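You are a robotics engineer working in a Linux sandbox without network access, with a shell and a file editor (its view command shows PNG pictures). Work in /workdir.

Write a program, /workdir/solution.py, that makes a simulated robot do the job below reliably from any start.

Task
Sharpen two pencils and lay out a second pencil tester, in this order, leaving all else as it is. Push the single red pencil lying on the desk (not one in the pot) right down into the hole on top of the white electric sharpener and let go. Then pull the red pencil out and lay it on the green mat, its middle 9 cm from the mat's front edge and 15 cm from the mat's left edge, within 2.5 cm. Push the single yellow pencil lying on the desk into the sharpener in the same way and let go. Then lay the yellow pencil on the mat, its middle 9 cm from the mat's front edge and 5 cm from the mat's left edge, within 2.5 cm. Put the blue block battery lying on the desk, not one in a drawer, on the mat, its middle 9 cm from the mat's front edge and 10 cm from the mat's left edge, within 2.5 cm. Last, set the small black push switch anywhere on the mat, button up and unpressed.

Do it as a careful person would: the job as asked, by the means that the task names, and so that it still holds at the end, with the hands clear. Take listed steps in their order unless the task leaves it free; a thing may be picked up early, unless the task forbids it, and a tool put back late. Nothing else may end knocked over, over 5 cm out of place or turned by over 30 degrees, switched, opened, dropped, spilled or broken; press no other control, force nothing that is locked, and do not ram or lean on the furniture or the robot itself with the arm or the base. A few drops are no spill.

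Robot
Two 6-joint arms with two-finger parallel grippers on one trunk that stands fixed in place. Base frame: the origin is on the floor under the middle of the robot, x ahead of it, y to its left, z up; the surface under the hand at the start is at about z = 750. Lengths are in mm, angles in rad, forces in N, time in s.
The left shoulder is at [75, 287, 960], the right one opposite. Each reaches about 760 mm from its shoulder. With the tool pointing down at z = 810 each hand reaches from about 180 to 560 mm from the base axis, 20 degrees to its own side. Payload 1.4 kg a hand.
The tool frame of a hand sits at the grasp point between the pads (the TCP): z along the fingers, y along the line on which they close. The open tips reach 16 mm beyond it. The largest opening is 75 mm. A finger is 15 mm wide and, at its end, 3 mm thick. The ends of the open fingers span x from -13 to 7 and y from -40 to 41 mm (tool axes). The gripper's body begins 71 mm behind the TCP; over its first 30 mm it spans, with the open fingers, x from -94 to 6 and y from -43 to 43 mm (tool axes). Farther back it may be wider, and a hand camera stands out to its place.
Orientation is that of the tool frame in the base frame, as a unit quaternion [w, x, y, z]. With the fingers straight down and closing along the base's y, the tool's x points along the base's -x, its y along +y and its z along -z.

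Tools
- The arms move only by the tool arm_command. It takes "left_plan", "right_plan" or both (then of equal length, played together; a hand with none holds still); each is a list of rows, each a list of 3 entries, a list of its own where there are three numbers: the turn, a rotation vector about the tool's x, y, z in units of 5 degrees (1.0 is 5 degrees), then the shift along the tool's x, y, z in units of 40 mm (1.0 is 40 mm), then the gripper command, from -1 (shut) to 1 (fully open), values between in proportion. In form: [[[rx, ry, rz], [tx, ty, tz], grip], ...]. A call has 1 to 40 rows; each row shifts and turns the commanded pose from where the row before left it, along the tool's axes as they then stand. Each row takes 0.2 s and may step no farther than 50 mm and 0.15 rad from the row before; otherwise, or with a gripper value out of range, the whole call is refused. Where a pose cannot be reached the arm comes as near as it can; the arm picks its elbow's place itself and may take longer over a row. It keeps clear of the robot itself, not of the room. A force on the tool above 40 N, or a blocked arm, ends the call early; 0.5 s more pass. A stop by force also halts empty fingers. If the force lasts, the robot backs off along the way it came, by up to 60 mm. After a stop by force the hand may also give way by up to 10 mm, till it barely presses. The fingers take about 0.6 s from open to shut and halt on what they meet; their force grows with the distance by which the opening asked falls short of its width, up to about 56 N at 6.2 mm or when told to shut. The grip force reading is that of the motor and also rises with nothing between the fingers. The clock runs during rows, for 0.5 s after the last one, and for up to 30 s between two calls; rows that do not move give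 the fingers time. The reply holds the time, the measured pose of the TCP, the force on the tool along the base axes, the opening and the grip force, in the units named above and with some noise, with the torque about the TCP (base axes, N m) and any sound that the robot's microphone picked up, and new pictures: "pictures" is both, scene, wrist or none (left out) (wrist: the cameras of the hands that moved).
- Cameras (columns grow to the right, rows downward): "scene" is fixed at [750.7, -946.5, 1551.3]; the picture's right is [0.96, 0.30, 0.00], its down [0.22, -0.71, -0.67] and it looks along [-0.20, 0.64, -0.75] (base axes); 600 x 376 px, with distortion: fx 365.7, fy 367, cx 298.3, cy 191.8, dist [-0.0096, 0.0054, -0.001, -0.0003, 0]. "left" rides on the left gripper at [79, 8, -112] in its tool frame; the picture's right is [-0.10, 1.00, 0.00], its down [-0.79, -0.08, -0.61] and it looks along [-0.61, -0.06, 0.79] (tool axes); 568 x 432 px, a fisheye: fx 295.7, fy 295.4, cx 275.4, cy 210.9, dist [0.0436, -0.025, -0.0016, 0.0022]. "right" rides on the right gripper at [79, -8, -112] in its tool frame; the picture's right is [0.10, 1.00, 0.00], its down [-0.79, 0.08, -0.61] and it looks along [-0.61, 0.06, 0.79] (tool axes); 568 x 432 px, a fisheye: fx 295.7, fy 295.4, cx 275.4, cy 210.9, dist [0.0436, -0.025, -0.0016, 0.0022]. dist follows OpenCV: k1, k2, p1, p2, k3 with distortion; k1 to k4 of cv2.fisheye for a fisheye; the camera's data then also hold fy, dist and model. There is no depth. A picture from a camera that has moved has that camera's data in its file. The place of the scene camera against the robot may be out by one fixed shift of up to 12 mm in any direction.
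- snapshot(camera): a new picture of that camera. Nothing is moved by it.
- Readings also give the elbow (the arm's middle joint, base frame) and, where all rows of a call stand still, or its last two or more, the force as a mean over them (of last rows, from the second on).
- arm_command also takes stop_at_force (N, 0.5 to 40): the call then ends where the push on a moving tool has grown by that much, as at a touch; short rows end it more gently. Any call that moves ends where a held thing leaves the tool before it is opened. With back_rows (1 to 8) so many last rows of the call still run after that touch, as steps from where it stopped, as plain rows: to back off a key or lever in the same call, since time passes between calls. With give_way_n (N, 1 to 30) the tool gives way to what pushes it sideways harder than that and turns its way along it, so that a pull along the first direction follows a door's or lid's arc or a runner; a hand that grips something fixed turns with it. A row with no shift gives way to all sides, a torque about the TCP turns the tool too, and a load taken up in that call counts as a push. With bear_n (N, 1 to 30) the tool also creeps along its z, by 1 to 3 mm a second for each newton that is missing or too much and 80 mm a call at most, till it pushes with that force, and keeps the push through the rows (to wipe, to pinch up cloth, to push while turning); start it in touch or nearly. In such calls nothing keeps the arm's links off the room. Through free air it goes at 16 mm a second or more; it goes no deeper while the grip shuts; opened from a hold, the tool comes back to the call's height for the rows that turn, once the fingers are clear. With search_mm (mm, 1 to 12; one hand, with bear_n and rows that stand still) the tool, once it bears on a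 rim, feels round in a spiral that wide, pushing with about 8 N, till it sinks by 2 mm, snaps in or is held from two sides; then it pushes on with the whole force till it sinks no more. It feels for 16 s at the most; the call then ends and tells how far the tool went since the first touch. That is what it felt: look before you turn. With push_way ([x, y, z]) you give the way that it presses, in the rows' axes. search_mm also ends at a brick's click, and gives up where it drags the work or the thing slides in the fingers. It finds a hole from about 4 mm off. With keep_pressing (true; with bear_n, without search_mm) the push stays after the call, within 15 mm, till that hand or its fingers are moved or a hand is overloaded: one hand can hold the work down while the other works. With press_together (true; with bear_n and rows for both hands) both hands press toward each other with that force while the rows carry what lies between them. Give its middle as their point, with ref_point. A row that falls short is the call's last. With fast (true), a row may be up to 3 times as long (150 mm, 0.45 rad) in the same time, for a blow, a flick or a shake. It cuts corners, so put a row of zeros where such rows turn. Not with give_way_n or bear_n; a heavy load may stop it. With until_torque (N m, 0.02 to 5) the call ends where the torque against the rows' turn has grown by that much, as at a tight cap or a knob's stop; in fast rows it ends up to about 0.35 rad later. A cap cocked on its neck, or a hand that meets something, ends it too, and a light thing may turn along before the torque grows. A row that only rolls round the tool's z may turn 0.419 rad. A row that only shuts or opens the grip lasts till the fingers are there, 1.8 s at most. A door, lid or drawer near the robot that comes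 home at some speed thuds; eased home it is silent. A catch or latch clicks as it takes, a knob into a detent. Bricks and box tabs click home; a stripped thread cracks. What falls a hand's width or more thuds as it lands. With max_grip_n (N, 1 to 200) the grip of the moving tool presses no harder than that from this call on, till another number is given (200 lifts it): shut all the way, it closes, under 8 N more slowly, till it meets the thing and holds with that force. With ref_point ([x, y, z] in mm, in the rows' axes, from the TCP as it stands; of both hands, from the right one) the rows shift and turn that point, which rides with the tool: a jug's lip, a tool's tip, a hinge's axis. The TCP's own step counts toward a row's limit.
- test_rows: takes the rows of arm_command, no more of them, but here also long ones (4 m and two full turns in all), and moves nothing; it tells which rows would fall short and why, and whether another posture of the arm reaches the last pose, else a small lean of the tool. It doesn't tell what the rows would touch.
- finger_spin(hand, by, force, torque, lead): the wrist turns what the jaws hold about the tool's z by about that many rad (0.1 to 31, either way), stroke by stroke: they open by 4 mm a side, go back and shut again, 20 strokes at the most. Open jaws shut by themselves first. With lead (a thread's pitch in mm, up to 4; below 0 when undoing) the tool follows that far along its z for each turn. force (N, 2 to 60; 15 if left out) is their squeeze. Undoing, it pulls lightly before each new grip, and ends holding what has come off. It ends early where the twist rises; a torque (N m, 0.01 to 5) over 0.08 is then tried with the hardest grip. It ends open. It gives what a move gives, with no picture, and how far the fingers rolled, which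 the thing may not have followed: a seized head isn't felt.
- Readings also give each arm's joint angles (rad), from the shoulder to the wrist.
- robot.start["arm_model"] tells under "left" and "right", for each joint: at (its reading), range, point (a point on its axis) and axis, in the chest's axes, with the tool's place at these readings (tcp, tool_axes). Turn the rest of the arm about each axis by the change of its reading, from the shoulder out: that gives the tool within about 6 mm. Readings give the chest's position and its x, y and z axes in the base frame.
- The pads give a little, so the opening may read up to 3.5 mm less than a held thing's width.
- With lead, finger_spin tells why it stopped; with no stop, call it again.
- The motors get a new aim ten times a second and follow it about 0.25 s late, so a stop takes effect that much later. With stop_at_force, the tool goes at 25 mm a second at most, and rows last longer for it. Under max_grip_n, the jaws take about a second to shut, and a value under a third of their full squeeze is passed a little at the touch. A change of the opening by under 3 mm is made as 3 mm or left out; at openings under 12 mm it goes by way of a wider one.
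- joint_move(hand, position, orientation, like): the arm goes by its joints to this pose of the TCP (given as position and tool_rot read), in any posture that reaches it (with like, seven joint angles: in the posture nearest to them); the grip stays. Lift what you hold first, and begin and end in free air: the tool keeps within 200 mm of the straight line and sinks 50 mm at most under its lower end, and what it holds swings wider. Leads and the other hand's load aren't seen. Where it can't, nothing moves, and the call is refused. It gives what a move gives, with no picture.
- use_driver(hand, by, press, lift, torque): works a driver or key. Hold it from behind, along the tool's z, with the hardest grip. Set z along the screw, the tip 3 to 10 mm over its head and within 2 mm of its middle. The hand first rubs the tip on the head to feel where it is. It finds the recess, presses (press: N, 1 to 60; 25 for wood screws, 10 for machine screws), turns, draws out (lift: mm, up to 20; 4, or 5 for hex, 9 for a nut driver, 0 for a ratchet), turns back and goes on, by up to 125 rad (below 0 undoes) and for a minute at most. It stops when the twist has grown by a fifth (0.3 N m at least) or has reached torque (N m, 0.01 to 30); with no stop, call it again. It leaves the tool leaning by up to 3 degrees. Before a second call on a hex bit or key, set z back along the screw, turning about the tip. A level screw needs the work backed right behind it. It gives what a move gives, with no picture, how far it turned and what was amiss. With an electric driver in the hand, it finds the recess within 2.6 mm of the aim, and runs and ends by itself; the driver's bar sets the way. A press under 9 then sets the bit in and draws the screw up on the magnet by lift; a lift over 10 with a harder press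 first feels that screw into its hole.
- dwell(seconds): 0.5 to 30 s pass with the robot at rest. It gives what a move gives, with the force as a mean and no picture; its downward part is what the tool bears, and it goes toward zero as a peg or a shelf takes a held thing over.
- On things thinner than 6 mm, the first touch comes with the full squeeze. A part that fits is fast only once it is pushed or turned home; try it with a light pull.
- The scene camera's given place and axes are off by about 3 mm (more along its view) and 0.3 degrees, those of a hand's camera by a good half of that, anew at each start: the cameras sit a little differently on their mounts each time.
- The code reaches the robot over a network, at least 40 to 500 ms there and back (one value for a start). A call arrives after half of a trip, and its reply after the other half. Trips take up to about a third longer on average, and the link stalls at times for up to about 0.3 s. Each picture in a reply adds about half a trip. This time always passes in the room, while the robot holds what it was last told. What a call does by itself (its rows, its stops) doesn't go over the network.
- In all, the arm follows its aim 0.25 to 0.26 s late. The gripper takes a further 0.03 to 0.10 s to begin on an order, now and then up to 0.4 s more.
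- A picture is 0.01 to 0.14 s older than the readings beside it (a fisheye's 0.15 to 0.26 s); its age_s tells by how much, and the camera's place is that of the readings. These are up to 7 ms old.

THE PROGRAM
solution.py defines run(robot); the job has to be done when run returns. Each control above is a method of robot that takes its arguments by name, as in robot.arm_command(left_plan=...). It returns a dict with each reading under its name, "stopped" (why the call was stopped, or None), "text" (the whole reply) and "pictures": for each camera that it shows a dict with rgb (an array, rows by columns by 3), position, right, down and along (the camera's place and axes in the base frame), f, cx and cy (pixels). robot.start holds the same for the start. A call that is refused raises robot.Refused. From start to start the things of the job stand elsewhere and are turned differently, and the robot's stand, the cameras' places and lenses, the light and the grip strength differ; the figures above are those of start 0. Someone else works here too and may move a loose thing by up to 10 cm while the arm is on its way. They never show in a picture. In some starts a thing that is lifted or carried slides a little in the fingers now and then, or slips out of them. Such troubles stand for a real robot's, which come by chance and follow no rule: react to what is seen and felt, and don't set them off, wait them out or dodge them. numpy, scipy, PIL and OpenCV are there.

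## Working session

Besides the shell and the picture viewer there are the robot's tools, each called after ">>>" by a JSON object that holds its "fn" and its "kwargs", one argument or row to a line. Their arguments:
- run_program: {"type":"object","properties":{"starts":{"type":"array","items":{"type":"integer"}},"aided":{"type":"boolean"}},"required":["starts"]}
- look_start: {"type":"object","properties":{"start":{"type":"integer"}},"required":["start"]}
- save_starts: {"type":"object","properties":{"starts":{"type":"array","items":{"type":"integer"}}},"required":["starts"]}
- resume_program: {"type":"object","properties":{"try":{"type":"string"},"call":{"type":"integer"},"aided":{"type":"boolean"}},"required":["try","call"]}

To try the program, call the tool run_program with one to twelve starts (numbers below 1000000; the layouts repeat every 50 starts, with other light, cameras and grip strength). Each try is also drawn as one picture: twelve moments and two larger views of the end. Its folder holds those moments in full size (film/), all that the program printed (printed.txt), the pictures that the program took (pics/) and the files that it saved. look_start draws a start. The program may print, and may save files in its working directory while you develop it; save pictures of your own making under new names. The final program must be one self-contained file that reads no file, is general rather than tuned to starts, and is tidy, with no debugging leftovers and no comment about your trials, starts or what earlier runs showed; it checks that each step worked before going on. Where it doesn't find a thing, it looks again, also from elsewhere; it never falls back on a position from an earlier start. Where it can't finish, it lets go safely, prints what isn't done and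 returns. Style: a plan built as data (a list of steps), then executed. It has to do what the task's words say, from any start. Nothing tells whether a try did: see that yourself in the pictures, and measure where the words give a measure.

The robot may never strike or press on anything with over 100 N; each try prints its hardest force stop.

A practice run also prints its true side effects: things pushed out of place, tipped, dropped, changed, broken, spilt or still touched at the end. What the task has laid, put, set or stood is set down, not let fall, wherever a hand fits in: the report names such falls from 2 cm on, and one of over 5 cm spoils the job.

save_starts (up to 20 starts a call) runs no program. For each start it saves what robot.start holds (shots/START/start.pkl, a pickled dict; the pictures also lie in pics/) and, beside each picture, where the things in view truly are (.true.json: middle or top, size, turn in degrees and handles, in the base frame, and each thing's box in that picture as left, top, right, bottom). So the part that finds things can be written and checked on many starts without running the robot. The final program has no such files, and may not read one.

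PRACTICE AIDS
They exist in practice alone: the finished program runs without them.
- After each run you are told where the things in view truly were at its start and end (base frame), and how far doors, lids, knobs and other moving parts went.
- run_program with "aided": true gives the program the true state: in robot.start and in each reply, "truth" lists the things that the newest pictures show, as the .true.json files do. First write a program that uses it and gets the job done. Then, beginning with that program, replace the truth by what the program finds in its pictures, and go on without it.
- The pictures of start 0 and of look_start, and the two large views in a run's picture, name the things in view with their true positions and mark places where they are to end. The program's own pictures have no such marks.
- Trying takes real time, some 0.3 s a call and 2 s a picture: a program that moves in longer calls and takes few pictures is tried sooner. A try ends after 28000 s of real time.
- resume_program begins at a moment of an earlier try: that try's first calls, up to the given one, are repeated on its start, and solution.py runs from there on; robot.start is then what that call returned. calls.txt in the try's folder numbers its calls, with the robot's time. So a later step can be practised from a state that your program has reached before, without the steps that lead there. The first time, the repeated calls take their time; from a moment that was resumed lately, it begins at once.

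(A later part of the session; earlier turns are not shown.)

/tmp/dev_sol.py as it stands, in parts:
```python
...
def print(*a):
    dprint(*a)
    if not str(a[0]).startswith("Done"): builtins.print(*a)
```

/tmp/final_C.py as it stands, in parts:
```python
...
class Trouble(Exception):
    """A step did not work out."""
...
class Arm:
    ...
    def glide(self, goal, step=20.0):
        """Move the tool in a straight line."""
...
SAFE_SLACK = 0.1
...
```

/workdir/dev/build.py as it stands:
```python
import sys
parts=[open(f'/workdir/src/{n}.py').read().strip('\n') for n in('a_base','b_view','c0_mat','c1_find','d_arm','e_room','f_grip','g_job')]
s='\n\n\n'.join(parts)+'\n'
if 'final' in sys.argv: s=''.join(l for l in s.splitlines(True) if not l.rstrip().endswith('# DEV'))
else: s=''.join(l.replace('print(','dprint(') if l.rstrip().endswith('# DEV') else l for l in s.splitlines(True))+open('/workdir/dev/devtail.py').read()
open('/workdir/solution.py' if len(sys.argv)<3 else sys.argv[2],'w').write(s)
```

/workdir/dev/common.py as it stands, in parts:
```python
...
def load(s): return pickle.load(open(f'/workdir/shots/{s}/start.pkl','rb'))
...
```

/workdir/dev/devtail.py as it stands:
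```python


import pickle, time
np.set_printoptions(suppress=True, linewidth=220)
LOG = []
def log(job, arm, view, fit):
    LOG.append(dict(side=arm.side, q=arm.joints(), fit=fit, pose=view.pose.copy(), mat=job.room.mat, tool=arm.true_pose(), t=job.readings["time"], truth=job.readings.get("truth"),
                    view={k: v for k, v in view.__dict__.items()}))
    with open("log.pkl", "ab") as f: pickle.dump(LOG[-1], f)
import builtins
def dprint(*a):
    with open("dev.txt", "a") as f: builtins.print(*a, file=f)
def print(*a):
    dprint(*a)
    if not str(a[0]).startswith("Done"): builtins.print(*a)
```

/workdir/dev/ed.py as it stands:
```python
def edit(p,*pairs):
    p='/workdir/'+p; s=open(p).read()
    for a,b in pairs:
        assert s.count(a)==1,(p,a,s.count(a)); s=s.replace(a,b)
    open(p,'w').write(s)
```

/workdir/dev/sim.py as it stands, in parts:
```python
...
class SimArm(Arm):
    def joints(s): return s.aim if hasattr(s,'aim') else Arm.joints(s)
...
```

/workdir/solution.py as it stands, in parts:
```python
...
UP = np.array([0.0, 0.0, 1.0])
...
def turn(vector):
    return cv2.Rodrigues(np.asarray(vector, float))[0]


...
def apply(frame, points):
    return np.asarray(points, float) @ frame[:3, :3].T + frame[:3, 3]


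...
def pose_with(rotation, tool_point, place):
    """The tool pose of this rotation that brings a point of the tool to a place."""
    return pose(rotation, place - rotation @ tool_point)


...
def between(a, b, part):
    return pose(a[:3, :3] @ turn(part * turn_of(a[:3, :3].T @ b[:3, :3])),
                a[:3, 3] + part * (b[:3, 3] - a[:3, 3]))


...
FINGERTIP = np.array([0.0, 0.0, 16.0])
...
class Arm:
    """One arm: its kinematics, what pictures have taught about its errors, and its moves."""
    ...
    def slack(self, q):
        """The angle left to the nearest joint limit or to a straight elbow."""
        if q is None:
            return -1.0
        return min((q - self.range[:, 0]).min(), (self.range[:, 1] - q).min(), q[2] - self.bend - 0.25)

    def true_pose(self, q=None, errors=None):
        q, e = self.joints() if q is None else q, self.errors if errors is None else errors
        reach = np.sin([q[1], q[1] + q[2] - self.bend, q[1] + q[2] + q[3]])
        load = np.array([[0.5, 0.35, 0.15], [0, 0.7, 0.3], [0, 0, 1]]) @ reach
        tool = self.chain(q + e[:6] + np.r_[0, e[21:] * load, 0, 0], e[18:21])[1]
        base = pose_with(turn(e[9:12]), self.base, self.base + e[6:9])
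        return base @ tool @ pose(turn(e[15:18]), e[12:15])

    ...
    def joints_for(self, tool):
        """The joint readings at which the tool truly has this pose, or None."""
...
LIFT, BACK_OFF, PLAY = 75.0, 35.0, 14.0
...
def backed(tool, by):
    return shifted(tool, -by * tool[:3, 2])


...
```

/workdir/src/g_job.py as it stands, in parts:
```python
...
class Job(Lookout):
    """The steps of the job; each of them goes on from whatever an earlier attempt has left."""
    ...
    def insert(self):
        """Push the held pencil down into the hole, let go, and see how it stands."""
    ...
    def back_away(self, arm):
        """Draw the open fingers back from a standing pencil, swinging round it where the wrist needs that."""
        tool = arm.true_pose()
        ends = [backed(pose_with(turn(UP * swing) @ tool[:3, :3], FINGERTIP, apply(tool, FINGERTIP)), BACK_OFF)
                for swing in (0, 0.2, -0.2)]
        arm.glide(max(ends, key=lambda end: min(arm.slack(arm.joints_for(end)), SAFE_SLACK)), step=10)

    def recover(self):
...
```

>>> {"fn": "run_program", "kwargs": {
  "starts": [7838,7216],
  "aided": true
}}

```text
start 7838: the program ran to its end; ended at 396 s after 184 calls; force stops 0; side effects: none; picture: runs/052_start7838/film.png
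truly, at the start (base frame, mm): blunt pencil middle [323.0, -84.0, 753.0], turned 0.0 degrees; sharpener hole top [490.0, 120.0, 810.0], turned -90.0 degrees; craft mat middle [666.0, -350.0, 751.0], turned -90.0 degrees; blunt pencil middle [357.0, 25.0, 753.0], turned 180.0 degrees; block battery middle [374.0, -150.0, 759.0], turned -90.0 degrees; push switch middle [205.0, -79.0, 753.0], turned -137.0 degrees; push switch button middle [205.0, -79.0, 759.0], slid to -0.0 (shut 0.0, open 2.0); electric pencil sharpener middle [490.0, 120.0, 798.0], turned -90.0 degrees; shavings drawer middle [475.0, 120.0, 764.0], slid to 0.0 (shut 0.0, open 48.0); beech block middle [403.0, 261.0, 754.0], turned -103.0 degrees; acrylic bar middle [437.0, 244.0, 752.0], turned -88.0 degrees; steel bar middle [471.0, 268.0, 752.0], turned -96.0 degrees; copper strip middle [505.0, 250.0, 751.0], turned -81.0 degrees; glued pencil middle [627.0, -268.0, 762.0], turned 9.0 degrees; glued pencil middle [631.0, -302.0, 762.0], turned 9.0 degrees; release card middle [501.0, -530.0, 753.0], turned -87.0 degrees
truly, at the end (base frame, mm): blunt pencil middle [534.0, -199.0, 756.0], turned 158.0 degrees; sharpener hole top [490.0, 120.0, 810.0], turned -90.0 degrees; craft mat middle [666.0, -350.0, 751.0], turned -90.0 degrees; blunt pencil middle [528.0, -103.0, 756.0], turned -1.0 degrees; block battery middle [536.0, -149.0, 762.0], turned -90.0 degrees; push switch middle [480.0, -232.0, 756.0], turned 90.0 degrees; finished pencil tester middle [272.0, 500.0, 762.0], turned -90.0 degrees; beech block middle [403.0, 261.0, 754.0], turned -103.0 degrees; glass test dish middle [445.0, 370.0, 765.0], turned -90.0 degrees; water beaker middle [440.0, 475.0, 796.0], turned -90.0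 degrees; acrylic bar middle [437.0, 244.0, 752.0], turned -88.0 degrees; steel bar middle [471.0, 268.0, 752.0], turned -96.0 degrees; copper strip middle [505.0, 250.0, 751.0], turned -81.0 degrees; roll of clear tape middle [420.0, 565.0, 759.0], turned -90.0 degrees; tape strip middle [499.0, -497.0, 754.0], its own corners [[479.0, -487.0, 754.0], [479.0, -506.0, 754.0], [518.0, -507.0, 758.0], [518.0, -488.0, 758.0]], 100% lying open; electric pencil sharpener middle [490.0, 120.0, 798.0], turned -90.0 degrees
truly, parts that move: push switch button slides from 0 (shut) to 2 (open) mm: -0 at the start, -0 to -0 on the way, -0 at the end; shavings drawer slides from 0 (shut) to 48 (open) mm: 0 at the start, 0 to 0 on the way, 0 at the end; middle right parts cabinet drawer slides from 0 (shut) to 125 (open) mm: 0 at the start, 0 to 0 on the way, 0 at the end; tester button slides from 0 (shut) to 2 (open) mm: -0 at the start, -0 to -0 on the way, -0 at the end; top right parts cabinet drawer slides from 0 (shut) to 125 (open) mm: 0 at the start, 0 to 0 on the way, 0 at the end; sharpener power switch turns from -10 (shut) to 10 (open) degrees: 10 at the start, 10 to 10 on the way, 10 at the end

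start 7216: the program ran to its end; ended at 411 s after 213 calls; force stops 0; side effects: none; picture: runs/052_start7216/film.png
truly, at the start (base frame, mm): blunt pencil middle [304.0, -9.0, 753.0], turned 0.0 degrees; sharpener hole top [490.0, 170.0, 810.0], turned -90.0 degrees; craft mat middle [666.0, -300.0, 751.0], turned -90.0 degrees; blunt pencil middle [347.0, 20.0, 753.0], turned 180.0 degrees; block battery middle [374.0, -100.0, 759.0], turned -90.0 degrees; push switch middle [195.0, -137.0, 753.0], turned -72.0 degrees; push switch button middle [195.0, -137.0, 759.0], slid to -0.0 (shut 0.0, open 2.0); electric pencil sharpener middle [490.0, 170.0, 798.0], turned -90.0 degrees; shavings drawer middle [475.0, 170.0, 764.0], slid to 0.0 (shut 0.0, open 48.0); beech block middle [403.0, 311.0, 754.0], turned -103.0 degrees; acrylic bar middle [437.0, 294.0, 752.0], turned -88.0 degrees; glued pencil middle [627.0, -218.0, 762.0], turned 9.0 degrees; glued pencil middle [631.0, -252.0, 762.0], turned 9.0 degrees; steel bar middle [471.0, 318.0, 752.0], turned -96.0 degrees; copper strip middle [505.0, 300.0, 751.0], turned -81.0 degrees; taped battery middle [644.0, -232.0, 762.0], turned -81.0 degrees
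truly, at the end (base frame, mm): blunt pencil middle [527.0, -147.0, 756.0], turned -180.0 degrees; sharpener hole top [490.0, 170.0, 810.0], turned -90.0 degrees; craft mat middle [666.0, -300.0, 751.0], turned -90.0 degrees; blunt pencil middle [528.0, -52.0, 756.0], turned -1.0 degrees; block battery middle [537.0, -96.0, 762.0], turned -89.0 degrees; push switch middle [480.0, -201.0, 756.0], turned -118.0 degrees; beech block middle [403.0, 311.0, 754.0], turned -103.0 degrees; acrylic bar middle [437.0, 294.0, 752.0], turned -88.0 degrees; finished pencil tester middle [272.0, 550.0, 762.0], turned -90.0 degrees; glass test dish middle [445.0, 420.0, 765.0], turned -90.0 degrees; steel bar middle [471.0, 318.0, 752.0], turned -96.0 degrees; water beaker middle [440.0, 525.0, 796.0], turned -90.0 degrees; electric pencil sharpener middle [490.0, 170.0, 798.0], turned -90.0 degrees; copper strip middle [505.0, 300.0, 751.0], turned -81.0 degrees; tape strip middle [499.0, -447.0, 754.0], its own corners [[480.0, -437.0, 754.0], [479.0, -456.0, 754.0], [518.0, -457.0, 758.0], [518.0, -438.0, 758.0]], 100% lying open; shavings drawer middle [475.0, 170.0, 764.0], slid to 0.0 (shut 0.0, open 48.0)
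truly, parts that move: push switch button slides from 0 (shut) to 2 (open) mm: -0 at the start, -0 to -0 on the way, -0 at the end; shavings drawer slides from 0 (shut) to 48 (open) mm: 0 at the start, 0 to 0 on the way, 0 at the end; tester button slides from 0 (shut) to 2 (open) mm: -0 at the start, -0 to -0 on the way, -0 at the end; top right parts cabinet drawer slides from 0 (shut) to 125 (open) mm: 0 at the start, 0 to 0 on the way, 0 at the end; sharpener power switch turns from -10 (shut) to 10 (open) degrees: 10 at the start, 10 to 10 on the way, 10 at the end; middle right parts cabinet drawer slides from 0 (shut) to 125 (open) mm: 0 at the start, 0 to 0 on the way, 0 at the end
Trouble: the right hand gets no view of the sharpener
Trouble: the right hand gets no view of the sharpener
Trouble: the right hand gets no view of the sharpener
Trouble: the red pencil has to be taken anew
```

```bash
cd /workdir; grep -n "grip\|slack\|Trouble\|where\|Done\|in hand\|near\| in [0-9]\|press" runs/052_start7838/dev.txt | head -34 | cut -c1-200; echo; grep -n "grip\|slack\|Trouble\|where\|Done" runs/052_start7216/dev.txt | head -34 | cut -c1-250; python3 - <<'EOF'
import pickle,numpy as np,glob
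s=pickle.load(open(glob.glob('/workdir/shots/*/start.pkl')[0],'rb'))
print(np.degrees(s['arm_model']['left']['range']).round().tolist())
EOF
```

```text
34:Done: look over the desk
35:    grip red pencil left cost 2.59 z [ 0.14  0.   -0.99] x -1.0 along -11.0 [55. 54. 73. 48. 97. 53.]
36:      slack 0.7 0.5 
46:      press 3 [-0.6 -0.6  0.1] [-2.4, 2.7, 2.4]
47:      press 6 [-0.6 -0.6 -0.1] [-3.4, 3.6, 4.5]
49:      slack 0.11 0.11 upright
64:      in hand [-2.6 -1.9  0.6] [-0.  0.  0.]
69:      near [0.3 0.7 9.3] [-0.3  1.1  8.5]
70:      in 4 [ 0.3  0.4 -3.7] [-2.0, -0.9, 2.1]
71:      in 13 [ -1.6  -0.2 -15.7] [2.3, 0.2, 1.4]
72:      press 2 [-0.1  0.2 -0.3] [-4.8, 0.1, 4.0]
73:      press 7 [ 1.   0.6 -0.3] [-2.9, 1.4, 4.4]
83:Done: push the red pencil into the sharpener
84:    grip red pencil right cost 5.54 z [-0.  0. -1.] x 1.0 along -11.0 [ 33.  51.  98. -57.  43.  -0.]
85:      slack 0.55 0.49 upright
95:      slack 0.46 0.4 
98:      press 3 [-0.3  0.5  0.5] [-6.0, 0.1, 2.2]
99:      press 6 [-0.3  0.1  0.1] [-5.7, -0.8, 5.5]
102:Done: lay the red pencil on the mat
103:    grip yellow pencil right cost 1.46 z [-0.  0. -1.] x 1.0 along -20.0 [40. 56. 73. 47. 85. 41.]
104:      slack 0.71 0.52 
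113:      press 3 [1.7 1.4 0.9] [-3.8, -3.3, 1.7]
114:      press 6 [1.8 1.4 0.4] [-5.1, -3.9, 4.4]
115:      press 3 [1.2 1.3 0.8] [-1.2, -1.0, 3.0]
117:      slack 0.49 0.49 upright
132:      in hand [-1.9  2.4 -4.2] [-0.5  0.8 -0. ]
137:      near [-1.  -1.   8.6] [-1.1 -1.   8.2]
138:      in 4 [-0.6 -1.  -6.2] [-1.0, -0.7, 2.2]
139:      in 13 [  0.3   0.7 -14.4] [-1.8, -0.3, 1.4]
140:      press 2 [-0.5  0.3  1.3] [0.0, -0.1, 1.8]
141:      press 7 [-1.2  0.1 -1.2] [-5.0, -2.1, 3.1]
142:      press 12 [-0.9  1.  -1.8] [-6.5, -4.0, 6.4]
152:Done: push the yellow pencil into the sharpener
153:    grip yellow pencil left cost 3.27 z [ 0.53  0.   -0.85] x -0.8 along -37.0 [ 2. 41. 88. 47. 32. 93.]

37:Done: look over the desk
38:    grip red pencil left cost 7.01 z [ 0.14  0.   -0.99] x -1.0 along -11.0 [ 51.  40. 100.  36.  94.  49.]
39:      slack 0.91 0.68 
51:      slack 0.14 0.14 upright
54:Trouble: the right hand gets no view of the sharpener
55:      where ['attempt:1637', 'sharpen:1587', 'insert:1521', 'hold_over_hole:1489', 'watch_hole:1173'] [[40.0, 43.0, 92.0, 48.0, 170.0, -89.0], [-10.0, -7.0, 105.0, 83.0, 90.0, -10.0]]
56:      slack 0.14 0.14 upright
59:Trouble: the right hand gets no view of the sharpener
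60:      where ['attempt:1637', 'sharpen:1587', 'insert:1521', 'hold_over_hole:1489', 'watch_hole:1173'] [[41.0, 44.0, 91.0, 51.0, 170.0, -87.0], [-10.0, -7.0, 105.0, 83.0, 90.0, -10.0]]
61:      slack 0.14 0.14 upright
64:Trouble: the right hand gets no view of the sharpener
65:      where ['attempt:1637', 'sharpen:1587', 'insert:1521', 'hold_over_hole:1489', 'watch_hole:1173'] [[40.0, 44.0, 91.0, 50.0, 170.0, -88.0], [-10.0, -7.0, 105.0, 83.0, 90.0, -10.0]]
66:      slack 0.71 0.51 
73:Trouble: the red pencil has to be taken anew
74:      where ['attempt:1637', 'sharpen:1587', 'insert:1521', 'hold_over_hole:1485', 'target_for_load:1449'] [[51.0, 45.0, 71.0, 59.0, 95.0, 50.0], [-10.0, -7.0, 105.0, 83.0, 90.0, -10.0]]
75:    grip red pencil left cost 1.68 z [ 0.28  0.   -0.96] x -1.0 along -11.0 [ 53.  49.  84.  38. 101.  50.]
76:      slack 0.86 0.67 
89:      slack 0.22 0.22 upright
123:Done: push the red pencil into the sharpener
124:    grip red pencil right cost 4.78 z [-0.14  0.   -0.99] x 1.0 along -26.0 [ 35.  66.  76. -70.  25.   9.]
125:      slack 0.31 0.21 upright
135:      slack 0.41 0.35 
143:Done: lay the red pencil on the mat
144:    grip yellow pencil right cost 0.51 z [-0.  0. -1.] x 1.0 along -20.0 [44. 54. 74. 47. 90. 42.]
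145:      slack 0.71 0.48 
157:      slack 0.51 0.58 upright
191:Done: push the yellow pencil into the sharpener
192:    grip yellow pencil left cost 2.02 z [ 0.53  0.   -0.85] x -0.8 along -5.0 [-5. 38. 97. 38. 36. 97.]
193:      slack 0.36 0.47 
203:      slack 0.41 0.59 
210:Done: lay the yellow pencil on the mat
211:    grip block battery right cost 0.56 z [ 0.28  0.   -0.96] x -1.0 along 0.0 [ 36.  29. 119.  14.  99.  35.]
212:      slack 0.98 1.01 
225:      slack 0.79 0.79 
[[-148.0, 173.0], [-88.0, 118.0], [0.0, 0.0], [2.0, 175.0], [-88.0, 88.0], [2.0, 178.0], [-118.0, 118.0]]
```

```bash
cd /workdir; python3 dev/build.py final; cat >> solution.py <<'EOF'


def run(robot):
    np.set_printoptions(suppress=True, linewidth=200)
    print({k: v for k, v in robot.start.items() if k.startswith("left_") })
EOF
sed -n '36,46p' runs/051_start7838/calls.txt; sed -n '44,54p' runs/051_start8112/calls.txt
```

```text
36 90.6 s arm_command
37 92.0 s arm_command
38 93.9 s arm_command
39 95.6 s arm_command
40 97.1 s arm_command
41 98.2 s arm_command
42 99.6 s arm_command
43 106.4 s arm_command
44 110.4 s arm_command
45 110.8 s snapshot
46 120.3 s arm_command
44 99.3 s arm_command
45 100.9 s arm_command
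46 102.5 s arm_command
47 104.2 s arm_command
48 105.6 s arm_command
49 106.6 s arm_command
50 108.0 s arm_command
51 114.6 s arm_command
52 118.6 s arm_command
53 118.9 s snapshot
54 123.1 s arm_command
```

>>> {"fn": "resume_program", "kwargs": {
  "try": "051_start7838",
  "call": 42
}}

```text
start 7838: the program ran to its end; ended at 100 s after 0 calls; force stops 0; side effects: none; picture: runs/053_start7838/film.png
truly, at the start (base frame, mm): blunt pencil middle [323.0, -84.0, 753.0], turned 0.0 degrees; sharpener hole top [490.0, 120.0, 810.0], turned -90.0 degrees; craft mat middle [666.0, -350.0, 751.0], turned -90.0 degrees; blunt pencil middle [357.0, 25.0, 753.0], turned 180.0 degrees; block battery middle [374.0, -150.0, 759.0], turned -90.0 degrees; push switch middle [205.0, -79.0, 753.0], turned -137.0 degrees; push switch button middle [205.0, -79.0, 759.0], slid to -0.0 (shut 0.0, open 2.0); electric pencil sharpener middle [490.0, 120.0, 798.0], turned -90.0 degrees; shavings drawer middle [475.0, 120.0, 764.0], slid to 0.0 (shut 0.0, open 48.0); beech block middle [403.0, 261.0, 754.0], turned -103.0 degrees; acrylic bar middle [437.0, 244.0, 752.0], turned -88.0 degrees; steel bar middle [471.0, 268.0, 752.0], turned -96.0 degrees; copper strip middle [505.0, 250.0, 751.0], turned -81.0 degrees; glued pencil middle [627.0, -268.0, 762.0], turned 9.0 degrees; glued pencil middle [631.0, -302.0, 762.0], turned 9.0 degrees; release card middle [501.0, -530.0, 753.0], turned -87.0 degrees
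truly, at the end (base frame, mm): blunt pencil middle [492.0, 122.0, 879.0], turned -134.0 degrees; sharpener hole top [490.0, 120.0, 810.0], turned -90.0 degrees; craft mat middle [666.0, -350.0, 751.0], turned -90.0 degrees; blunt pencil middle [357.0, 25.0, 753.0], turned 180.0 degrees; block battery middle [374.0, -150.0, 759.0], turned -90.0 degrees; push switch middle [205.0, -79.0, 753.0], turned -137.0 degrees; electric pencil sharpener middle [490.0, 120.0, 798.0], turned -90.0 degrees; shavings drawer middle [475.0, 120.0, 764.0], slid to 0.0 (shut 0.0, open 48.0); copper strip middle [505.0, 250.0, 751.0], turned -81.0 degrees; acrylic bar middle [437.0, 244.0, 752.0], turned -88.0 degrees; beech block middle [403.0, 261.0, 754.0], turned -103.0 degrees; steel bar middle [471.0, 268.0, 752.0], turned -96.0 degrees; sharpener cord middle [658.0, 127.0, 763.0]; block battery middle [700.0, 35.0, 774.0], turned -105.0 degrees; glass test dish middle [445.0, 370.0, 765.0], turned -90.0 degrees; battery meter middle [650.0, 350.0, 762.0], turned -90.0 degrees
truly, parts that move: push switch button slides from 0 (shut) to 2 (open) mm: -0 at the start, -0 to -0 on the way, -0 at the end; shavings drawer slides from 0 (shut) to 48 (open) mm: 0 at the start, 0 to 0 on the way, 0 at the end; tester button slides from 0 (shut) to 2 (open) mm: -0 at the start, -0 to -0 on the way, -0 at the end
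{'left_position': [491.2, 131.9, 889.2], 'left_tool_rot': [0.474, 0.529, -0.524, 0.469], 'left_wrist_force': [-0.9, 0.3, 0.9], 'left_mean force': [-0.3, -0.31, 0.25], 'left_torque': [-0.06, 0.0, -0.03], 'left_gripper_width': 35.6, 'left_finger_force': 0.0, 'left_joint angles': [-0.005, 1.009, 0.0, 1.504, 0.693, 0.11, 1.515], 'left_elbow': [303.1, 301.2, 1101.3]}
```

```bash
cd /workdir; cat > /tmp/e2.py <<'EOF'
import sys; sys.path.insert(0,'/workdir/dev')
from ed import edit
edit('src/g_job.py',
('''                for swing in (0, 0.2, -0.2)]
''','''                for swing in sorted(np.linspace(-0.2, 0.2, 11), key=abs)]
'''))
EOF
python3 /tmp/e2.py; python3 dev/build.py final; cat > /tmp/t.py <<'EOF'
import sys,pickle,glob,types,numpy as np
sys.path.insert(0,'/workdir')
from solution import *
s=pickle.load(open(glob.glob('/workdir/shots/*/start.pkl')[0],'rb'))
r=types.SimpleNamespace(start=s)
arm=Arm(r,'left',dict(s))
q=np.array([-0.005, 1.009, 1.504, 0.693, 0.11, 1.515])
tool=arm.true_pose(q)
for swing in np.linspace(-0.2,0.2,11):
    end=backed(pose_with(turn(UP * swing) @ tool[:3, :3], FINGERTIP, apply(tool, FINGERTIP)), BACK_OFF)
    j=arm.joints_for(end)
    print(round(swing,2), round(arm.slack(j),3), round(min(arm.slack(arm.joints_for(between(tool,end,k/4))) for k in range(1,5)),3), np.degrees(j).round())
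EOF
python3 /tmp/t.py
```

```text
AttributeError: 'NoneType' object has no attribute 'degrees'

The above exception was the direct cause of the following exception:

Traceback (most recent call last):
  File "/tmp/t.py", line 12, in <module>
    print(round(swing,2), round(arm.slack(j),3), round(min(arm.slack(arm.joints_for(between(tool,end,k/4))) for k in range(1,5)),3), np.degrees(j).round())
                                                                                                                                     ~~~~~~~~~~^^^
TypeError: loop of ufunc does not support argument 0 of type NoneType which has no callable degrees method
```

```bash
cd /workdir; sed -i 's/np.degrees(j).round())/None if j is None else np.degrees(j).round())/' /tmp/t.py; echo 'print(tool.round(2), arm.base, arm.joints_for(tool))' >> /tmp/t.py; python3 /tmp/t.py
```

```text
-0.2 -1.0 -1.0 None
-0.16 -1.0 -1.0 None
-0.12 -0.551 -0.551 [ -4.  86.  36. 120.  13.  29.]
-0.08 -0.365 -0.365 [ -5.  79.  47. 109.  11.  34.]
-0.04 -0.162 -0.162 [-5. 74. 57. 97. 10. 41.]
0.0 0.091 0.078 [-5. 68. 68. 83.  8. 52.]
0.04 0.085 0.076 [-5. 61. 79. 63.  7. 66.]
0.08 0.075 0.075 [-5. 55. 91. 39.  6. 86.]
0.12 0.079 0.075 [ -5.  50. 103.  11.   7. 106.]
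0.16 -0.102 -0.102 [ -5.  48. 112. -13.   8. 124.]
0.2 -0.328 -0.328 [ -5.  47. 118. -31.   9. 137.]
[[ 1.0000e-02 -1.0000e+00 -0.0000e+00  4.9124e+02]
 [-1.1000e-01  0.0000e+00 -9.9000e-01  1.3210e+02]
 [ 9.9000e-01  1.0000e-02 -1.1000e-01  8.8948e+02]
 [ 0.0000e+00  0.0000e+00  0.0000e+00  1.0000e+00]] [ 59.9 300.  960.1] [-0.005  1.009  1.504  0.693  0.11   1.515]
```

```bash
cd /workdir; cat > /tmp/e3.py <<'EOF'
import sys; sys.path.insert(0,'/workdir/dev')
from ed import edit
edit('src/g_job.py',
('''        tool = arm.true_pose()
        ends = [backed(pose_with(turn(UP * swing) @ tool[:3, :3], FINGERTIP, apply(tool, FINGERTIP)), BACK_OFF)
                for swing in sorted(np.linspace(-0.2, 0.2, 11), key=abs)]
        arm.glide(max(ends, key=lambda end: min(arm.slack(arm.joints_for(end)), SAFE_SLACK)), step=10)
''','''        tool, ends = arm.true_pose(), []
        for swing in np.linspace(-0.2, 0.2, 11):
            end = backed(pose_with(turn(UP * swing) @ tool[:3, :3], FINGERTIP, apply(tool, FINGERTIP)), BACK_OFF)
            q = arm.joints_for(end)
            if arm.slack(q) > 0:
                strain = 10 * max(0, SAFE_SLACK - arm.slack(q))
                ends.append((abs(q - arm.joints()).max() + 2 * abs(swing) + strain, end))
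        if not ends:
            raise Trouble(f"the {arm.side} hand cannot back away from the sharpener")
        arm.glide(min(ends, key=lambda entry: entry[0])[1], step=10)
'''))
EOF
python3 /tmp/e3.py; python3 dev/build.py final; cat >> /tmp/t.py <<'EOF'
arm.joints=lambda: q
arm.glide=lambda end,step: print('chosen',np.degrees(arm.joints_for(end)).round())
Job.back_away(None,arm)
q=np.radians([33.,51,98,-57,43,0]); Job.back_away(None,arm); print(np.degrees(arm.joints_for(backed(arm.true_pose(q),BACK_OFF))).round())
EOF
python3 /tmp/t.py | tail -3; python3 dev/build.py; (timeout 560 python3 dev/sim.py 3 0.3 0 $(seq 0 24) > /tmp/sA.txt 2>&1 &) ; timeout 560 python3 dev/sim.py 3 0.3 0 $(seq 25 49) > /tmp/sB.txt 2>&1; cut -c1-200 /tmp/sA.txt /tmp/sB.txt | tail -50
```

```text
chosen [-5. 55. 91. 39.  6. 86.]
chosen [ 30.  47. 105. -61.  40.  -0.]
[ 30.  47. 105. -61.  40.  -0.]
25 of 25
48:0.09/13 37:0.10/13 38:0.10/12 28:0.12/12 31:0.12/12 44:0.12/12 26:0.13/13 33:0.13/12 25:0.14/13 43:0.15/12 36:0.18/12 47:0.18/12 30:0.19/12 34:0.19/12 42:0.19/12 35:0.20/13 27:0.21/12 32:0.22/13 49
```

```bash
cd /workdir; sleep 30; cut -c1-200 /tmp/sA.txt | tail; python3 dev/build.py final; awk 'length>120' solution.py; grep -n "DEV\|dprint\|LOG\|pickle\|open(\|truth" solution.py; cp solution.py /tmp/final_D.py; sed -n 1,290p solution.py
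```

```text
25 of 25
5:0.10/12 23:0.10/13 1:0.11/12 8:0.11/12 16:0.11/13 21:0.11/12 17:0.12/12 12:0.13/12 6:0.14/13 4:0.16/12 11:0.16/13 9:0.17/13 24:0.17/14 7:0.18/15 13:0.21/12 15:0.21/12 18:0.21/12 19:0.21/13 2:0.22/12
"""Sharpen the red and the yellow pencil, then lay them, the battery and the push switch on the mat.

The mat's outline and grid show where the hands' cameras truly are, which corrects the arms' readings.
Each step of PLAN checks its result in pictures and is tried again from what it finds.
Lengths are in mm, angles in rad; a frame or pose is a 4 x 4 matrix in the base frame.
"""
import itertools
from typing import NamedTuple

import cv2
import numpy as np
from scipy import ndimage
from scipy.optimize import least_squares
from scipy.spatial.transform import Rotation

DESK_Z, MAT_Z = 750.0, 753.0
MAT_DEPTH, MAT_WIDTH, MAT_GRID, MAT_BORDER = 450.0, 600.0, 50.0, 10.0
HOLE_Z, HOLE_DEPTH, SHARPENER_RADIUS = 847.0, 37.0, 58.0
CONE = 15.0  # the bare end of a pencil
WOOD_TINT = np.array([0.18, 0.0, -0.32])
UP = np.array([0.0, 0.0, 1.0])


class Trouble(Exception):
    """A step did not work out."""


# ---------------------------------------------------------------- geometry

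def unit(v):
    return v / (np.linalg.norm(v, axis=-1, keepdims=True) + 1e-12)


def turn(vector):
    return cv2.Rodrigues(np.asarray(vector, float))[0]


def turn_of(matrix):
    return Rotation.from_matrix(matrix).as_rotvec()


def level(angle):
    """The level unit vector with this bearing."""
    return np.array([np.cos(angle), np.sin(angle), 0.0])


def bearing(v):
    return np.arctan2(v[1], v[0])


def wrap(angle):
    return (angle + np.pi) % (2 * np.pi) - np.pi


def pose(rotation, position):
    frame = np.eye(4)
    frame[:3, :3], frame[:3, 3] = rotation, position
    return frame


def apply(frame, points):
    return np.asarray(points, float) @ frame[:3, :3].T + frame[:3, 3]


def undo(frame, points):
    return (np.asarray(points, float) - frame[:3, 3]) @ frame[:3, :3]


def shifted(frame, by):
    return pose(frame[:3, :3], frame[:3, 3] + by)


def raised(frame, by):
    return shifted(frame, by * UP)


def turned(frame, vector):
    """A frame turned about its own axes."""
    return frame @ pose(turn(vector), 0)


def pose_with(rotation, tool_point, place):
    """The tool pose of this rotation that brings a point of the tool to a place."""
    return pose(rotation, place - rotation @ tool_point)


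def frame_along(axis, toward, origin):
    """A frame with its x along an axis and its z as nearly as possible toward a direction."""
    x = unit(axis)
    z = unit(toward - (toward @ x) * x)
    return pose(np.c_[x, np.cross(z, x), z], origin)


def between(a, b, part):
    return pose(a[:3, :3] @ turn(part * turn_of(a[:3, :3].T @ b[:3, :3])),
                a[:3, 3] + part * (b[:3, 3] - a[:3, 3]))


def difference(a, b):
    """Shift and turn from pose a to pose b, in base axes."""
    return b[:3, 3] - a[:3, 3], turn_of(b[:3, :3] @ a[:3, :3].T)


def box_distance(points, low, high):
    out = np.maximum(np.subtract(low, points), np.subtract(points, high))
    return np.linalg.norm(np.maximum(out, 0), axis=-1) + np.minimum(out.max(-1), 0)


# ---------------------------------------------------------------- pictures

def sample(image, pixels):
    return ndimage.map_coordinates(image, [pixels[..., 1], pixels[..., 0]], order=1, mode="nearest")


def hsv_of(rgb):
    """Hue in degrees, saturation and value from 0 to 1."""
    return cv2.split(cv2.cvtColor(rgb.astype(np.float32) / 255, cv2.COLOR_RGB2HSV))


class View:
    """A picture with its lens and the best known pose of its camera."""

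    def __init__(self, picture):
        self.rgb = np.ascontiguousarray(picture["rgb"])
        self.fisheye = picture.get("model") == "fisheye"
        self.focal = np.array([picture["f"], picture.get("fy", picture["f"])])
        self.centre = np.array([picture["cx"], picture["cy"]])
        self.dist = np.array(picture.get("dist", np.zeros(5)), float)
        u, _, vt = np.linalg.svd(np.array([picture["right"], picture["down"], picture["along"]]).T)
        self.pose = pose(u @ vt, picture["position"])
        hue, sat, val = hsv_of(self.rgb)
        wood = self.rgb[(hue > 12) & (hue < 55) & (sat > 0.15) & (val > 0.25)]
        self.cast = np.log(np.median(wood, axis=0) + 8) - WOOD_TINT if len(wood) > 12000 else np.full(3, 4.7)

    def _stretch(self, square):
        """The lens's radial factor at a squared angle (fisheye) or squared tangent."""
        terms = self.dist[::-1] if self.fisheye else self.dist[[4, 1, 0]]
        return np.polyval([*terms, 1.0], square)

    def own_rays(self, pixels):
        flat = (np.asarray(pixels, float) - self.centre) / self.focal
        seen = np.linalg.norm(flat, axis=-1, keepdims=True) + 1e-9
        true = seen
        for _ in range(5):
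            true = seen / self._stretch(true ** 2)
        angle = true if self.fisheye else np.arctan(true)
        return np.concatenate([flat / seen * np.sin(angle), np.cos(angle)], axis=-1)

    def project(self, points):
        own = undo(self.pose, points)
        side = np.linalg.norm(own[..., :2], axis=-1, keepdims=True) + 1e-9
        angle = np.minimum(np.arctan2(side, own[..., 2:]), 1.4 if self.fisheye else 1.1)
        true = angle if self.fisheye else np.tan(angle)
        return own[..., :2] / side * true * self._stretch(true ** 2) * self.focal + self.centre

    def colours(self, points):
        """The picture's colours at a grid of points, black outside it."""
        pixels = self.project(points).astype(np.float32)
        return cv2.remap(self.rgb, pixels, None, cv2.INTER_LINEAR).astype(np.float32)

    def log_colours(self, points):
        """The same as logarithms, balanced so that the desk's wood has its usual tint."""
        return np.log(self.colours(points) + 8) - self.cast


# ---------------------------------------------------------------- the mat

def mat_marks(view):
    """Pixels and normals of the mat's outline against the wood, and of its yellow grid lines."""
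    hue, sat, val = hsv_of(cv2.GaussianBlur(view.rgb, (0, 0), 0.8))
    green = ((hue > 95) & (hue < 185) & (sat > 0.45) & (val > 0.14)).astype(np.uint8)
    green = cv2.morphologyEx(green, cv2.MORPH_CLOSE, np.ones((3, 3), np.uint8))
    green = cv2.morphologyEx(green, cv2.MORPH_OPEN, np.ones((5, 5), np.uint8))
    outlines = [c[:, 0] for c in cv2.findContours(green, cv2.RETR_EXTERNAL, cv2.CHAIN_APPROX_NONE)[0]
                if cv2.contourArea(c) > 300]
    if not outlines:
        return None
    r, g, b = cv2.split(view.rgb.astype(np.float32))

    edge = np.vstack(outlines)[::2].astype(float)
    slope = np.gradient(cv2.GaussianBlur(green.astype(np.float32), (0, 0), 2.5))
    outward = -unit(np.stack([sample(slope[1], edge), sample(slope[0], edge)], axis=1))
    wood = ((hue > 12) & (hue < 55) & (sat > 0.15) & (val > 0.17)).astype(np.float32)
    keep = np.all([sample(wood, edge + k * outward) > 0.9 for k in (4, 6, 8)], axis=0)
    keep &= np.all((edge > 4) & (edge < np.array(green.shape[::-1]) - 5), axis=1)
    edge, outward = edge[keep], outward[keep]
    across = edge[:, None] + outward[:, None] * np.arange(-4, 4.1, 0.5)[:, None]
    profile = sample(cv2.GaussianBlur(g - r, (0, 0), 0.6), across)
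    inside = (profile - profile[:, -1:]) / (profile[:, :3].mean(1, keepdims=True) - profile[:, -1:] + 1e-6)
    edge += outward * (np.clip(inside, 0, 1).sum(1, keepdims=True) / 2 - 4.25)

    yellow = (r - b) / (cv2.GaussianBlur(g, (0, 0), 3) + 10)
    dx, dy, xx, yy, xy = (ndimage.gaussian_filter(yellow, 1.3, order=order)
                          for order in ((0, 1), (1, 0), (0, 2), (2, 0), (1, 1)))
    ridge = np.hypot((xx - yy) / 2, xy) - (xx + yy) / 2
    angle = np.arctan2(*(cv2.GaussianBlur(m * ridge, (0, 0), 2.5) for m in (-2 * xy, yy - xx))) / 2
    offset = (dx * np.cos(angle) + dy * np.sin(angle)) / (ridge + 1e-9)
    inner = cv2.erode(green, np.ones((9, 9), np.uint8)) > 0
    rows, cols = np.nonzero(inner & (abs(offset) < 0.55) & (ridge > 0.008))
    best = np.argsort(-ridge[rows, cols])[:3000]
    rows, cols = rows[best], cols[best]
    normal = np.stack([np.cos(angle[rows, cols]), np.sin(angle[rows, cols])], axis=1)
    return edge, outward, np.stack([cols, rows], axis=1) + normal * offset[rows, cols, None], normal


class LineMarks:
    """Bits of straight lines on the mat, as rays and planes of sight in the camera's axes."""

    def __init__(self, view, pixels, normals):
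        self.rays = view.own_rays(pixels)
        self.planes = unit(np.cross(self.rays, view.own_rays(pixels + normals @ [[0, 1], [-1, 0]])))
        self.focal, self.index = view.focal[0], np.arange(len(pixels))
        self.axis = self.line = self.used = None

    def match(self, camera, nearest_line, reach, skew):
        """Pair each mark with the nearest line of the mat, for a camera pose in the mat's frame."""
        planes, rays = self.planes @ camera[:3, :3].T, self.rays @ camera[:3, :3].T
        self.axis = (abs(planes[:, 0]) < abs(planes[:, 1])).astype(int)
        at = camera[self.axis, 3] + rays[self.index, self.axis] * camera[2, 3] / np.maximum(-rays[:, 2], 0.05)
        self.line = nearest_line(at, self.axis)
        self.used = (abs(at - self.line) < reach) & (abs(planes[self.index, 1 - self.axis]) < skew)

    def skews(self, camera):
        return (self.planes @ camera[:3, :3].T)[self.index, 1 - self.axis][self.used]

    def gaps(self, camera):
        rays, away = self.rays @ camera[:3, :3].T, self.line - camera[self.axis, 3]
        gap = (rays[self.index, self.axis] * camera[2, 3] + rays[:, 2] * away) / np.hypot(camera[2, 3], away)
        return self.focal * gap[self.used]

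    def support(self, camera, pixels):
        """How many marks fit lines of the one and of the other direction."""
        return np.bincount(self.axis[self.used][abs(self.gaps(camera)) < pixels], minlength=2)


def nearest_edge(at, axis):
    span = np.array([MAT_DEPTH, -MAT_WIDTH])[axis]
    return np.where(at / span > 0.5, span, 0.0)


def nearest_grid_line(at, axis):
    first = np.array([MAT_BORDER, -MAT_BORDER])[axis]
    return first + MAT_GRID * np.round((at - first) / MAT_GRID)


def damped(residuals, scale):
    return 0.5 * np.sign(residuals) * np.sqrt(np.log1p((residuals / scale) ** 2))


def fit_to_mat(view, mat, rough):
    """The camera's pose as the mat's outline and grid give it, or None where too little of them shows.

    The mat's frame has its origin at the front left corner, x toward the back and y to the left.
    A rough first guess needs two edges in view, since the grid alone repeats.
    """
    marks = mat_marks(view)
    if marks is None or len(marks[2]) < 200:
        return None
    edges, grid = LineMarks(view, *marks[:2]), LineMarks(view, *marks[2:])
    guess, spread = np.linalg.inv(mat) @ view.pose, np.repeat([14, 0.07] if rough else [4, 0.02], 3)

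    def camera(x):
        return pose(turn(x[3:]) @ guess[:3, :3], guess[:3, 3] + x[:3])

    def misfit(x, scale, by_direction):
        at = camera(x)
        lines = damped(grid.skews(at), 0.05) if by_direction else damped(grid.gaps(at), scale)
        return np.r_[damped(edges.gaps(at), scale), lines, x / spread]

    x = np.zeros(6)
    stages = [(8, True, 70), (3, True, 20), (3, False, 20), (1.5, False, 20), (0.7, False, 10)]
    for scale, by_direction, reach in stages if rough else stages[1:]:
        edges.match(camera(x), nearest_edge, reach, 0.25)
        grid.match(camera(x), nearest_grid_line, MAT_GRID, 0.25 if by_direction else 0.12)
        fit = least_squares(misfit, x, x_scale=spread, max_nfev=15, args=(scale, by_direction))
        x = fit.x
    doubt = np.sqrt(np.diag(np.linalg.inv(fit.jac.T @ fit.jac)))
    lines = grid.support(camera(x), 1.0)
    sound = lines.min() > 60 and lines.sum() > 0.55 * grid.used.sum() and np.all(abs(x) < 3.5 * spread)
    if not sound or (rough and edges.support(camera(x), 1.5).min() < 12):
        return None
    return mat @ camera(x), doubt


def ground_grid(frame, xs, ys):
    """Points of a frame's own plane; rows run along its x, columns along its y."""
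    x, y = np.meshgrid(xs, ys, indexing="ij")
    return apply(frame, np.stack([x, y, np.zeros_like(x)], axis=-1))
```

>>> {"fn": "run_program", "kwargs": {
  "starts": [9038,9112,9228,9336,9405,9539,9602,9717,9824,9901,10013,10147]
}}

```text
start 9038: the program ran to its end; ended at 352 s after 186 calls; force stops 0; side effects: none; picture: runs/054_start9038/film.png
truly, at the start (base frame, mm): blunt pencil middle [323.0, -84.0, 753.0], turned 0.0 degrees; sharpener hole top [490.0, 120.0, 810.0], turned -90.0 degrees; craft mat middle [666.0, -350.0, 751.0], turned -90.0 degrees; blunt pencil middle [357.0, 25.0, 753.0], turned 180.0 degrees; block battery middle [374.0, -150.0, 759.0], turned -90.0 degrees; push switch middle [205.0, -79.0, 753.0], turned -137.0 degrees; push switch button middle [205.0, -79.0, 759.0], slid to -0.0 (shut 0.0, open 2.0); electric pencil sharpener middle [490.0, 120.0, 798.0], turned -90.0 degrees; shavings drawer middle [475.0, 120.0, 764.0], slid to 0.0 (shut 0.0, open 48.0); beech block middle [403.0, 261.0, 754.0], turned -103.0 degrees; acrylic bar middle [437.0, 244.0, 752.0], turned -88.0 degrees; steel bar middle [471.0, 268.0, 752.0], turned -96.0 degrees; glued pencil middle [627.0, -268.0, 762.0], turned 9.0 degrees; copper strip middle [505.0, 250.0, 751.0], turned -81.0 degrees; glued pencil middle [631.0, -302.0, 762.0], turned 9.0 degrees; wire middle [636.0, -280.0, 772.0]
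truly, at the end (base frame, mm): blunt pencil middle [533.0, -203.0, 756.0], turned 158.0 degrees; sharpener hole top [490.0, 120.0, 810.0], turned -90.0 degrees; craft mat middle [666.0, -350.0, 751.0], turned -90.0 degrees; blunt pencil middle [531.0, -102.0, 756.0], turned 0.0 degrees; block battery middle [537.0, -148.0, 762.0], turned -90.0 degrees; push switch middle [480.0, -231.0, 756.0], turned 90.0 degrees; finished pencil tester middle [272.0, 500.0, 762.0], turned -90.0 degrees; beech block middle [403.0, 261.0, 754.0], turned -103.0 degrees; glass test dish middle [445.0, 370.0, 765.0], turned -90.0 degrees; water beaker middle [440.0, 475.0, 796.0], turned -90.0 degrees; acrylic bar middle [437.0, 244.0, 752.0], turned -88.0 degrees; steel bar middle [471.0, 268.0, 752.0], turned -96.0 degrees; copper strip middle [505.0, 250.0, 751.0], turned -81.0 degrees; roll of clear tape middle [420.0, 565.0, 759.0], turned -90.0 degrees; tape strip middle [499.0, -497.0, 754.0], its own corners [[479.0, -487.0, 754.0], [479.0, -506.0, 754.0], [518.0, -507.0, 758.0], [518.0, -488.0, 758.0]], 100% lying open; electric pencil sharpener middle [490.0, 120.0, 798.0], turned -90.0 degrees
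truly, parts that move: push switch button slides from 0 (shut) to 2 (open) mm: -0 at the start, -0 to -0 on the way, -0 at the end; shavings drawer slides from 0 (shut) to 48 (open) mm: 0 at the start, 0 to 0 on the way, 0 at the end; tester button slides from 0 (shut) to 2 (open) mm: -0 at the start, -0 to -0 on the way, -0 at the end; top right parts cabinet drawer slides from 0 (shut) to 125 (open) mm: 0 at the start, 0 to 0 on the way, 0 at the end; middle right parts cabinet drawer slides from 0 (shut) to 125 (open) mm: 0 at the start, 0 to 0 on the way, 0 at the end; sharpener power switch turns from -10 (shut) to 10 (open) degrees: 10 at the start, 10 to 10 on the way, 10 at the end
Done: look over the desk
Done: push the red pencil into the sharpener
Done: lay the red pencil on the mat
Done: push the yellow pencil into the sharpener
Done: lay the yellow pencil on the mat
Done: put the battery on the mat
Done: set the push switch on the mat
Done: check the layout

start 9112: the program ran to its end; ended at 366 s after 191 calls; force stops 0; side effects: none; picture: runs/054_start9112/film.png
truly, at the start (base frame, mm): blunt pencil middle [328.0, -99.0, 753.0], turned 0.0 degrees; sharpener hole top [490.0, 120.0, 810.0], turned -90.0 degrees; craft mat middle [666.0, -350.0, 751.0], turned -90.0 degrees; blunt pencil middle [355.0, -29.0, 753.0], turned 180.0 degrees; block battery middle [374.0, -150.0, 759.0], turned -90.0 degrees; push switch middle [348.0, -231.0, 753.0], turned -145.0 degrees; electric pencil sharpener middle [490.0, 120.0, 798.0], turned -90.0 degrees; shavings drawer middle [475.0, 120.0, 764.0], slid to 0.0 (shut 0.0, open 48.0); beech block middle [403.0, 261.0, 754.0], turned -103.0 degrees; acrylic bar middle [437.0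, 244.0, 752.0], turned -88.0 degrees; glued pencil middle [627.0, -268.0, 762.0], turned 9.0 degrees; glued pencil middle [631.0, -302.0, 762.0], turned 9.0 degrees; wire middle [636.0, -280.0, 772.0]; steel bar middle [471.0, 268.0, 752.0], turned -96.0 degrees; copper strip middle [505.0, 250.0, 751.0], turned -81.0 degrees; taped battery middle [644.0, -282.0, 762.0], turned -81.0 degrees
truly, at the end (base frame, mm): blunt pencil middle [536.0, -195.0, 756.0], turned 158.0 degrees; sharpener hole top [490.0, 120.0, 810.0], turned -90.0 degrees; craft mat middle [666.0, -350.0, 751.0], turned -90.0 degrees; blunt pencil middle [534.0, -107.0, 756.0], turned 0.0 degrees; block battery middle [535.0, -147.0, 762.0], turned -89.0 degrees; push switch middle [478.0, -230.0, 756.0], turned -180.0 degrees; finished pencil tester middle [272.0, 500.0, 762.0], turned -90.0 degrees; beech block middle [403.0, 261.0, 754.0], turned -103.0 degrees; glass test dish middle [445.0, 370.0, 765.0], turned -90.0 degrees; water beaker middle [440.0, 475.0, 796.0], turned -90.0 degrees; acrylic bar middle [437.0, 244.0, 752.0], turned -88.0 degrees; steel bar middle [471.0, 268.0, 752.0], turned -96.0 degrees; push switch button middle [478.0, -230.0, 762.0], slid to -0.0 (shut 0.0, open 2.0); copper strip middle [505.0, 250.0, 751.0], turned -81.0 degrees; roll of clear tape middle [420.0, 565.0, 759.0], turned -90.0 degrees; tape strip middle [499.0, -497.0, 754.0], its own corners [[479.0, -487.0, 754.0], [479.0, -506.0, 754.0], [518.0, -507.0, 758.0], [518.0, -488.0, 758.0]], 100% lying open
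truly, parts that move: shavings drawer slides from 0 (shut) to 48 (open) mm: 0 at the start, 0 to 0 on the way, 0 at the end; push switch button slides from 0 (shut) to 2 (open) mm: -0 at the start, -0 to -0 on the way, -0 at the end; lamp button slides from 0 (shut) to 3 (open) mm: -0 at the start, -0 to -0 on the way, -0 at the end; tester button slides from 0 (shut) to 2 (open) mm: -0 at the start, -0 to -0 on the way, -0 at the end; top right parts cabinet drawer slides from 0 (shut) to 125 (open) mm: 0 at the start, 0 to 0 on the way, 0 at the end; middle right parts cabinet drawer slides from 0 (shut) to 125 (open) mm: 0 at the start, 0 to 0 on the way, 0 at the end; sharpener power switch turns from -10 (shut) to 10 (open) degrees: 10 at the start, 10 to 10 on the way, 10 at the end
Done: look over the desk
Done: push the red pencil into the sharpener
Done: lay the red pencil on the mat
Done: push the yellow pencil into the sharpener
Done: lay the yellow pencil on the mat
Done: put the battery on the mat
Trouble: the push switch is not where it was
Done: set the push switch on the mat
Done: check the layout

start 9228: the program ran to its end; ended at 338 s after 175 calls; force stops 0; side effects: none; picture: runs/054_start9228/film.png
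truly, at the start (base frame, mm): blunt pencil middle [379.0, -39.0, 753.0], turned 0.0 degrees; sharpener hole top [540.0, 170.0, 810.0], turned -90.0 degrees; craft mat middle [716.0, -300.0, 751.0], turned -90.0 degrees; blunt pencil middle [399.0, 4.0, 753.0], turned 180.0 degrees; block battery middle [424.0, -100.0, 759.0], turned -90.0 degrees; push switch middle [371.0, -174.0, 753.0], turned -14.0 degrees; electric pencil sharpener middle [540.0, 170.0, 798.0], turned -90.0 degrees; shavings drawer middle [525.0, 170.0, 764.0], slid to 0.0 (shut 0.0, open 48.0); beech block middle [453.0, 311.0, 754.0], turned -103.0 degrees; acrylic bar middle [487.0, 294.0, 752.0], turned -88.0 degrees; steel bar middle [521.0, 318.0, 752.0], turned -96.0 degrees
truly, at the end (base frame, mm): blunt pencil middle [584.0, -158.0, 756.0], turned 2.0 degrees; sharpener hole top [540.0, 170.0, 810.0], turned -90.0 degrees; craft mat middle [716.0, -300.0, 751.0], turned -90.0 degrees; blunt pencil middle [581.0, -51.0, 756.0], turned -1.0 degrees; block battery middle [583.0, -97.0, 762.0], turned -89.0 degrees; push switch middle [539.0, -199.0, 756.0], turned 1.0 degrees; beech block middle [453.0, 311.0, 754.0], turned -103.0 degrees; finished pencil tester middle [322.0, 550.0, 762.0], turned -90.0 degrees; acrylic bar middle [487.0, 294.0, 752.0], turned -88.0 degrees; glass test dish middle [495.0, 420.0, 765.0], turned -90.0 degrees; steel bar middle [521.0, 318.0, 752.0], turned -96.0 degrees; water beaker middle [490.0, 525.0, 796.0], turned -90.0 degrees; electric pencil sharpener middle [540.0, 170.0, 798.0], turned -90.0 degrees; copper strip middle [555.0, 300.0, 751.0], turned -81.0 degrees; shavings drawer middle [525.0, 170.0, 764.0], slid to 0.0 (shut 0.0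, open 48.0); tape strip middle [549.0, -447.0, 754.0], its own corners [[529.0, -437.0, 754.0], [529.0, -456.0, 754.0], [568.0, -457.0, 758.0], [568.0, -438.0, 758.0]], 100% lying open
truly, parts that move: shavings drawer slides from 0 (shut) to 48 (open) mm: 0 at the start, 0 to 0 on the way, 0 at the end; tester button slides from 0 (shut) to 2 (open) mm: -0 at the start, -0 to -0 on the way, -0 at the end; push switch button slides from 0 (shut) to 2 (open) mm: -0 at the start, -0 to -0 on the way, -0 at the end; top right parts cabinet drawer slides from 0 (shut) to 125 (open) mm: 0 at the start, 0 to 0 on the way, 0 at the end; middle right parts cabinet drawer slides from 0 (shut) to 125 (open) mm: 0 at the start, 0 to 0 on the way, 0 at the end; sharpener power switch turns from -10 (shut) to 10 (open) degrees: 10 at the start, 10 to 10 on the way, 10 at the end
Done: look over the desk
Done: push the red pencil into the sharpener
Done: lay the red pencil on the mat
Done: push the yellow pencil into the sharpener
Done: lay the yellow pencil on the mat
Done: put the battery on the mat
Done: set the push switch on the mat
Done: check the layout

start 9336: the program ran to its end; ended at 427 s after 231 calls; force stops 0; side effects: none; picture: runs/054_start9336/film.png
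truly, at the start (base frame, mm): blunt pencil middle [407.0, 60.0, 753.0], turned 0.0 degrees; sharpener hole top [590.0, 270.0, 810.0], turned -90.0 degrees; craft mat middle [766.0, -200.0, 751.0], turned -90.0 degrees; blunt pencil middle [424.0, 111.0, 753.0], turned -180.0 degrees; block battery middle [474.0, 0.0, 759.0], turned -90.0 degrees; push switch middle [267.0, -35.0, 753.0], turned -60.0 degrees; electric pencil sharpener middle [590.0, 270.0, 798.0], turned -90.0 degrees; shavings drawer middle [575.0, 270.0, 764.0], slid to 0.0 (shut 0.0, open 48.0); beech block middle [503.0, 411.0, 754.0], turned -103.0 degrees; acrylic bar middle [537.0, 394.0, 752.0], turned -88.0 degrees; steel bar middle [571.0, 418.0, 752.0], turned -96.0 degrees
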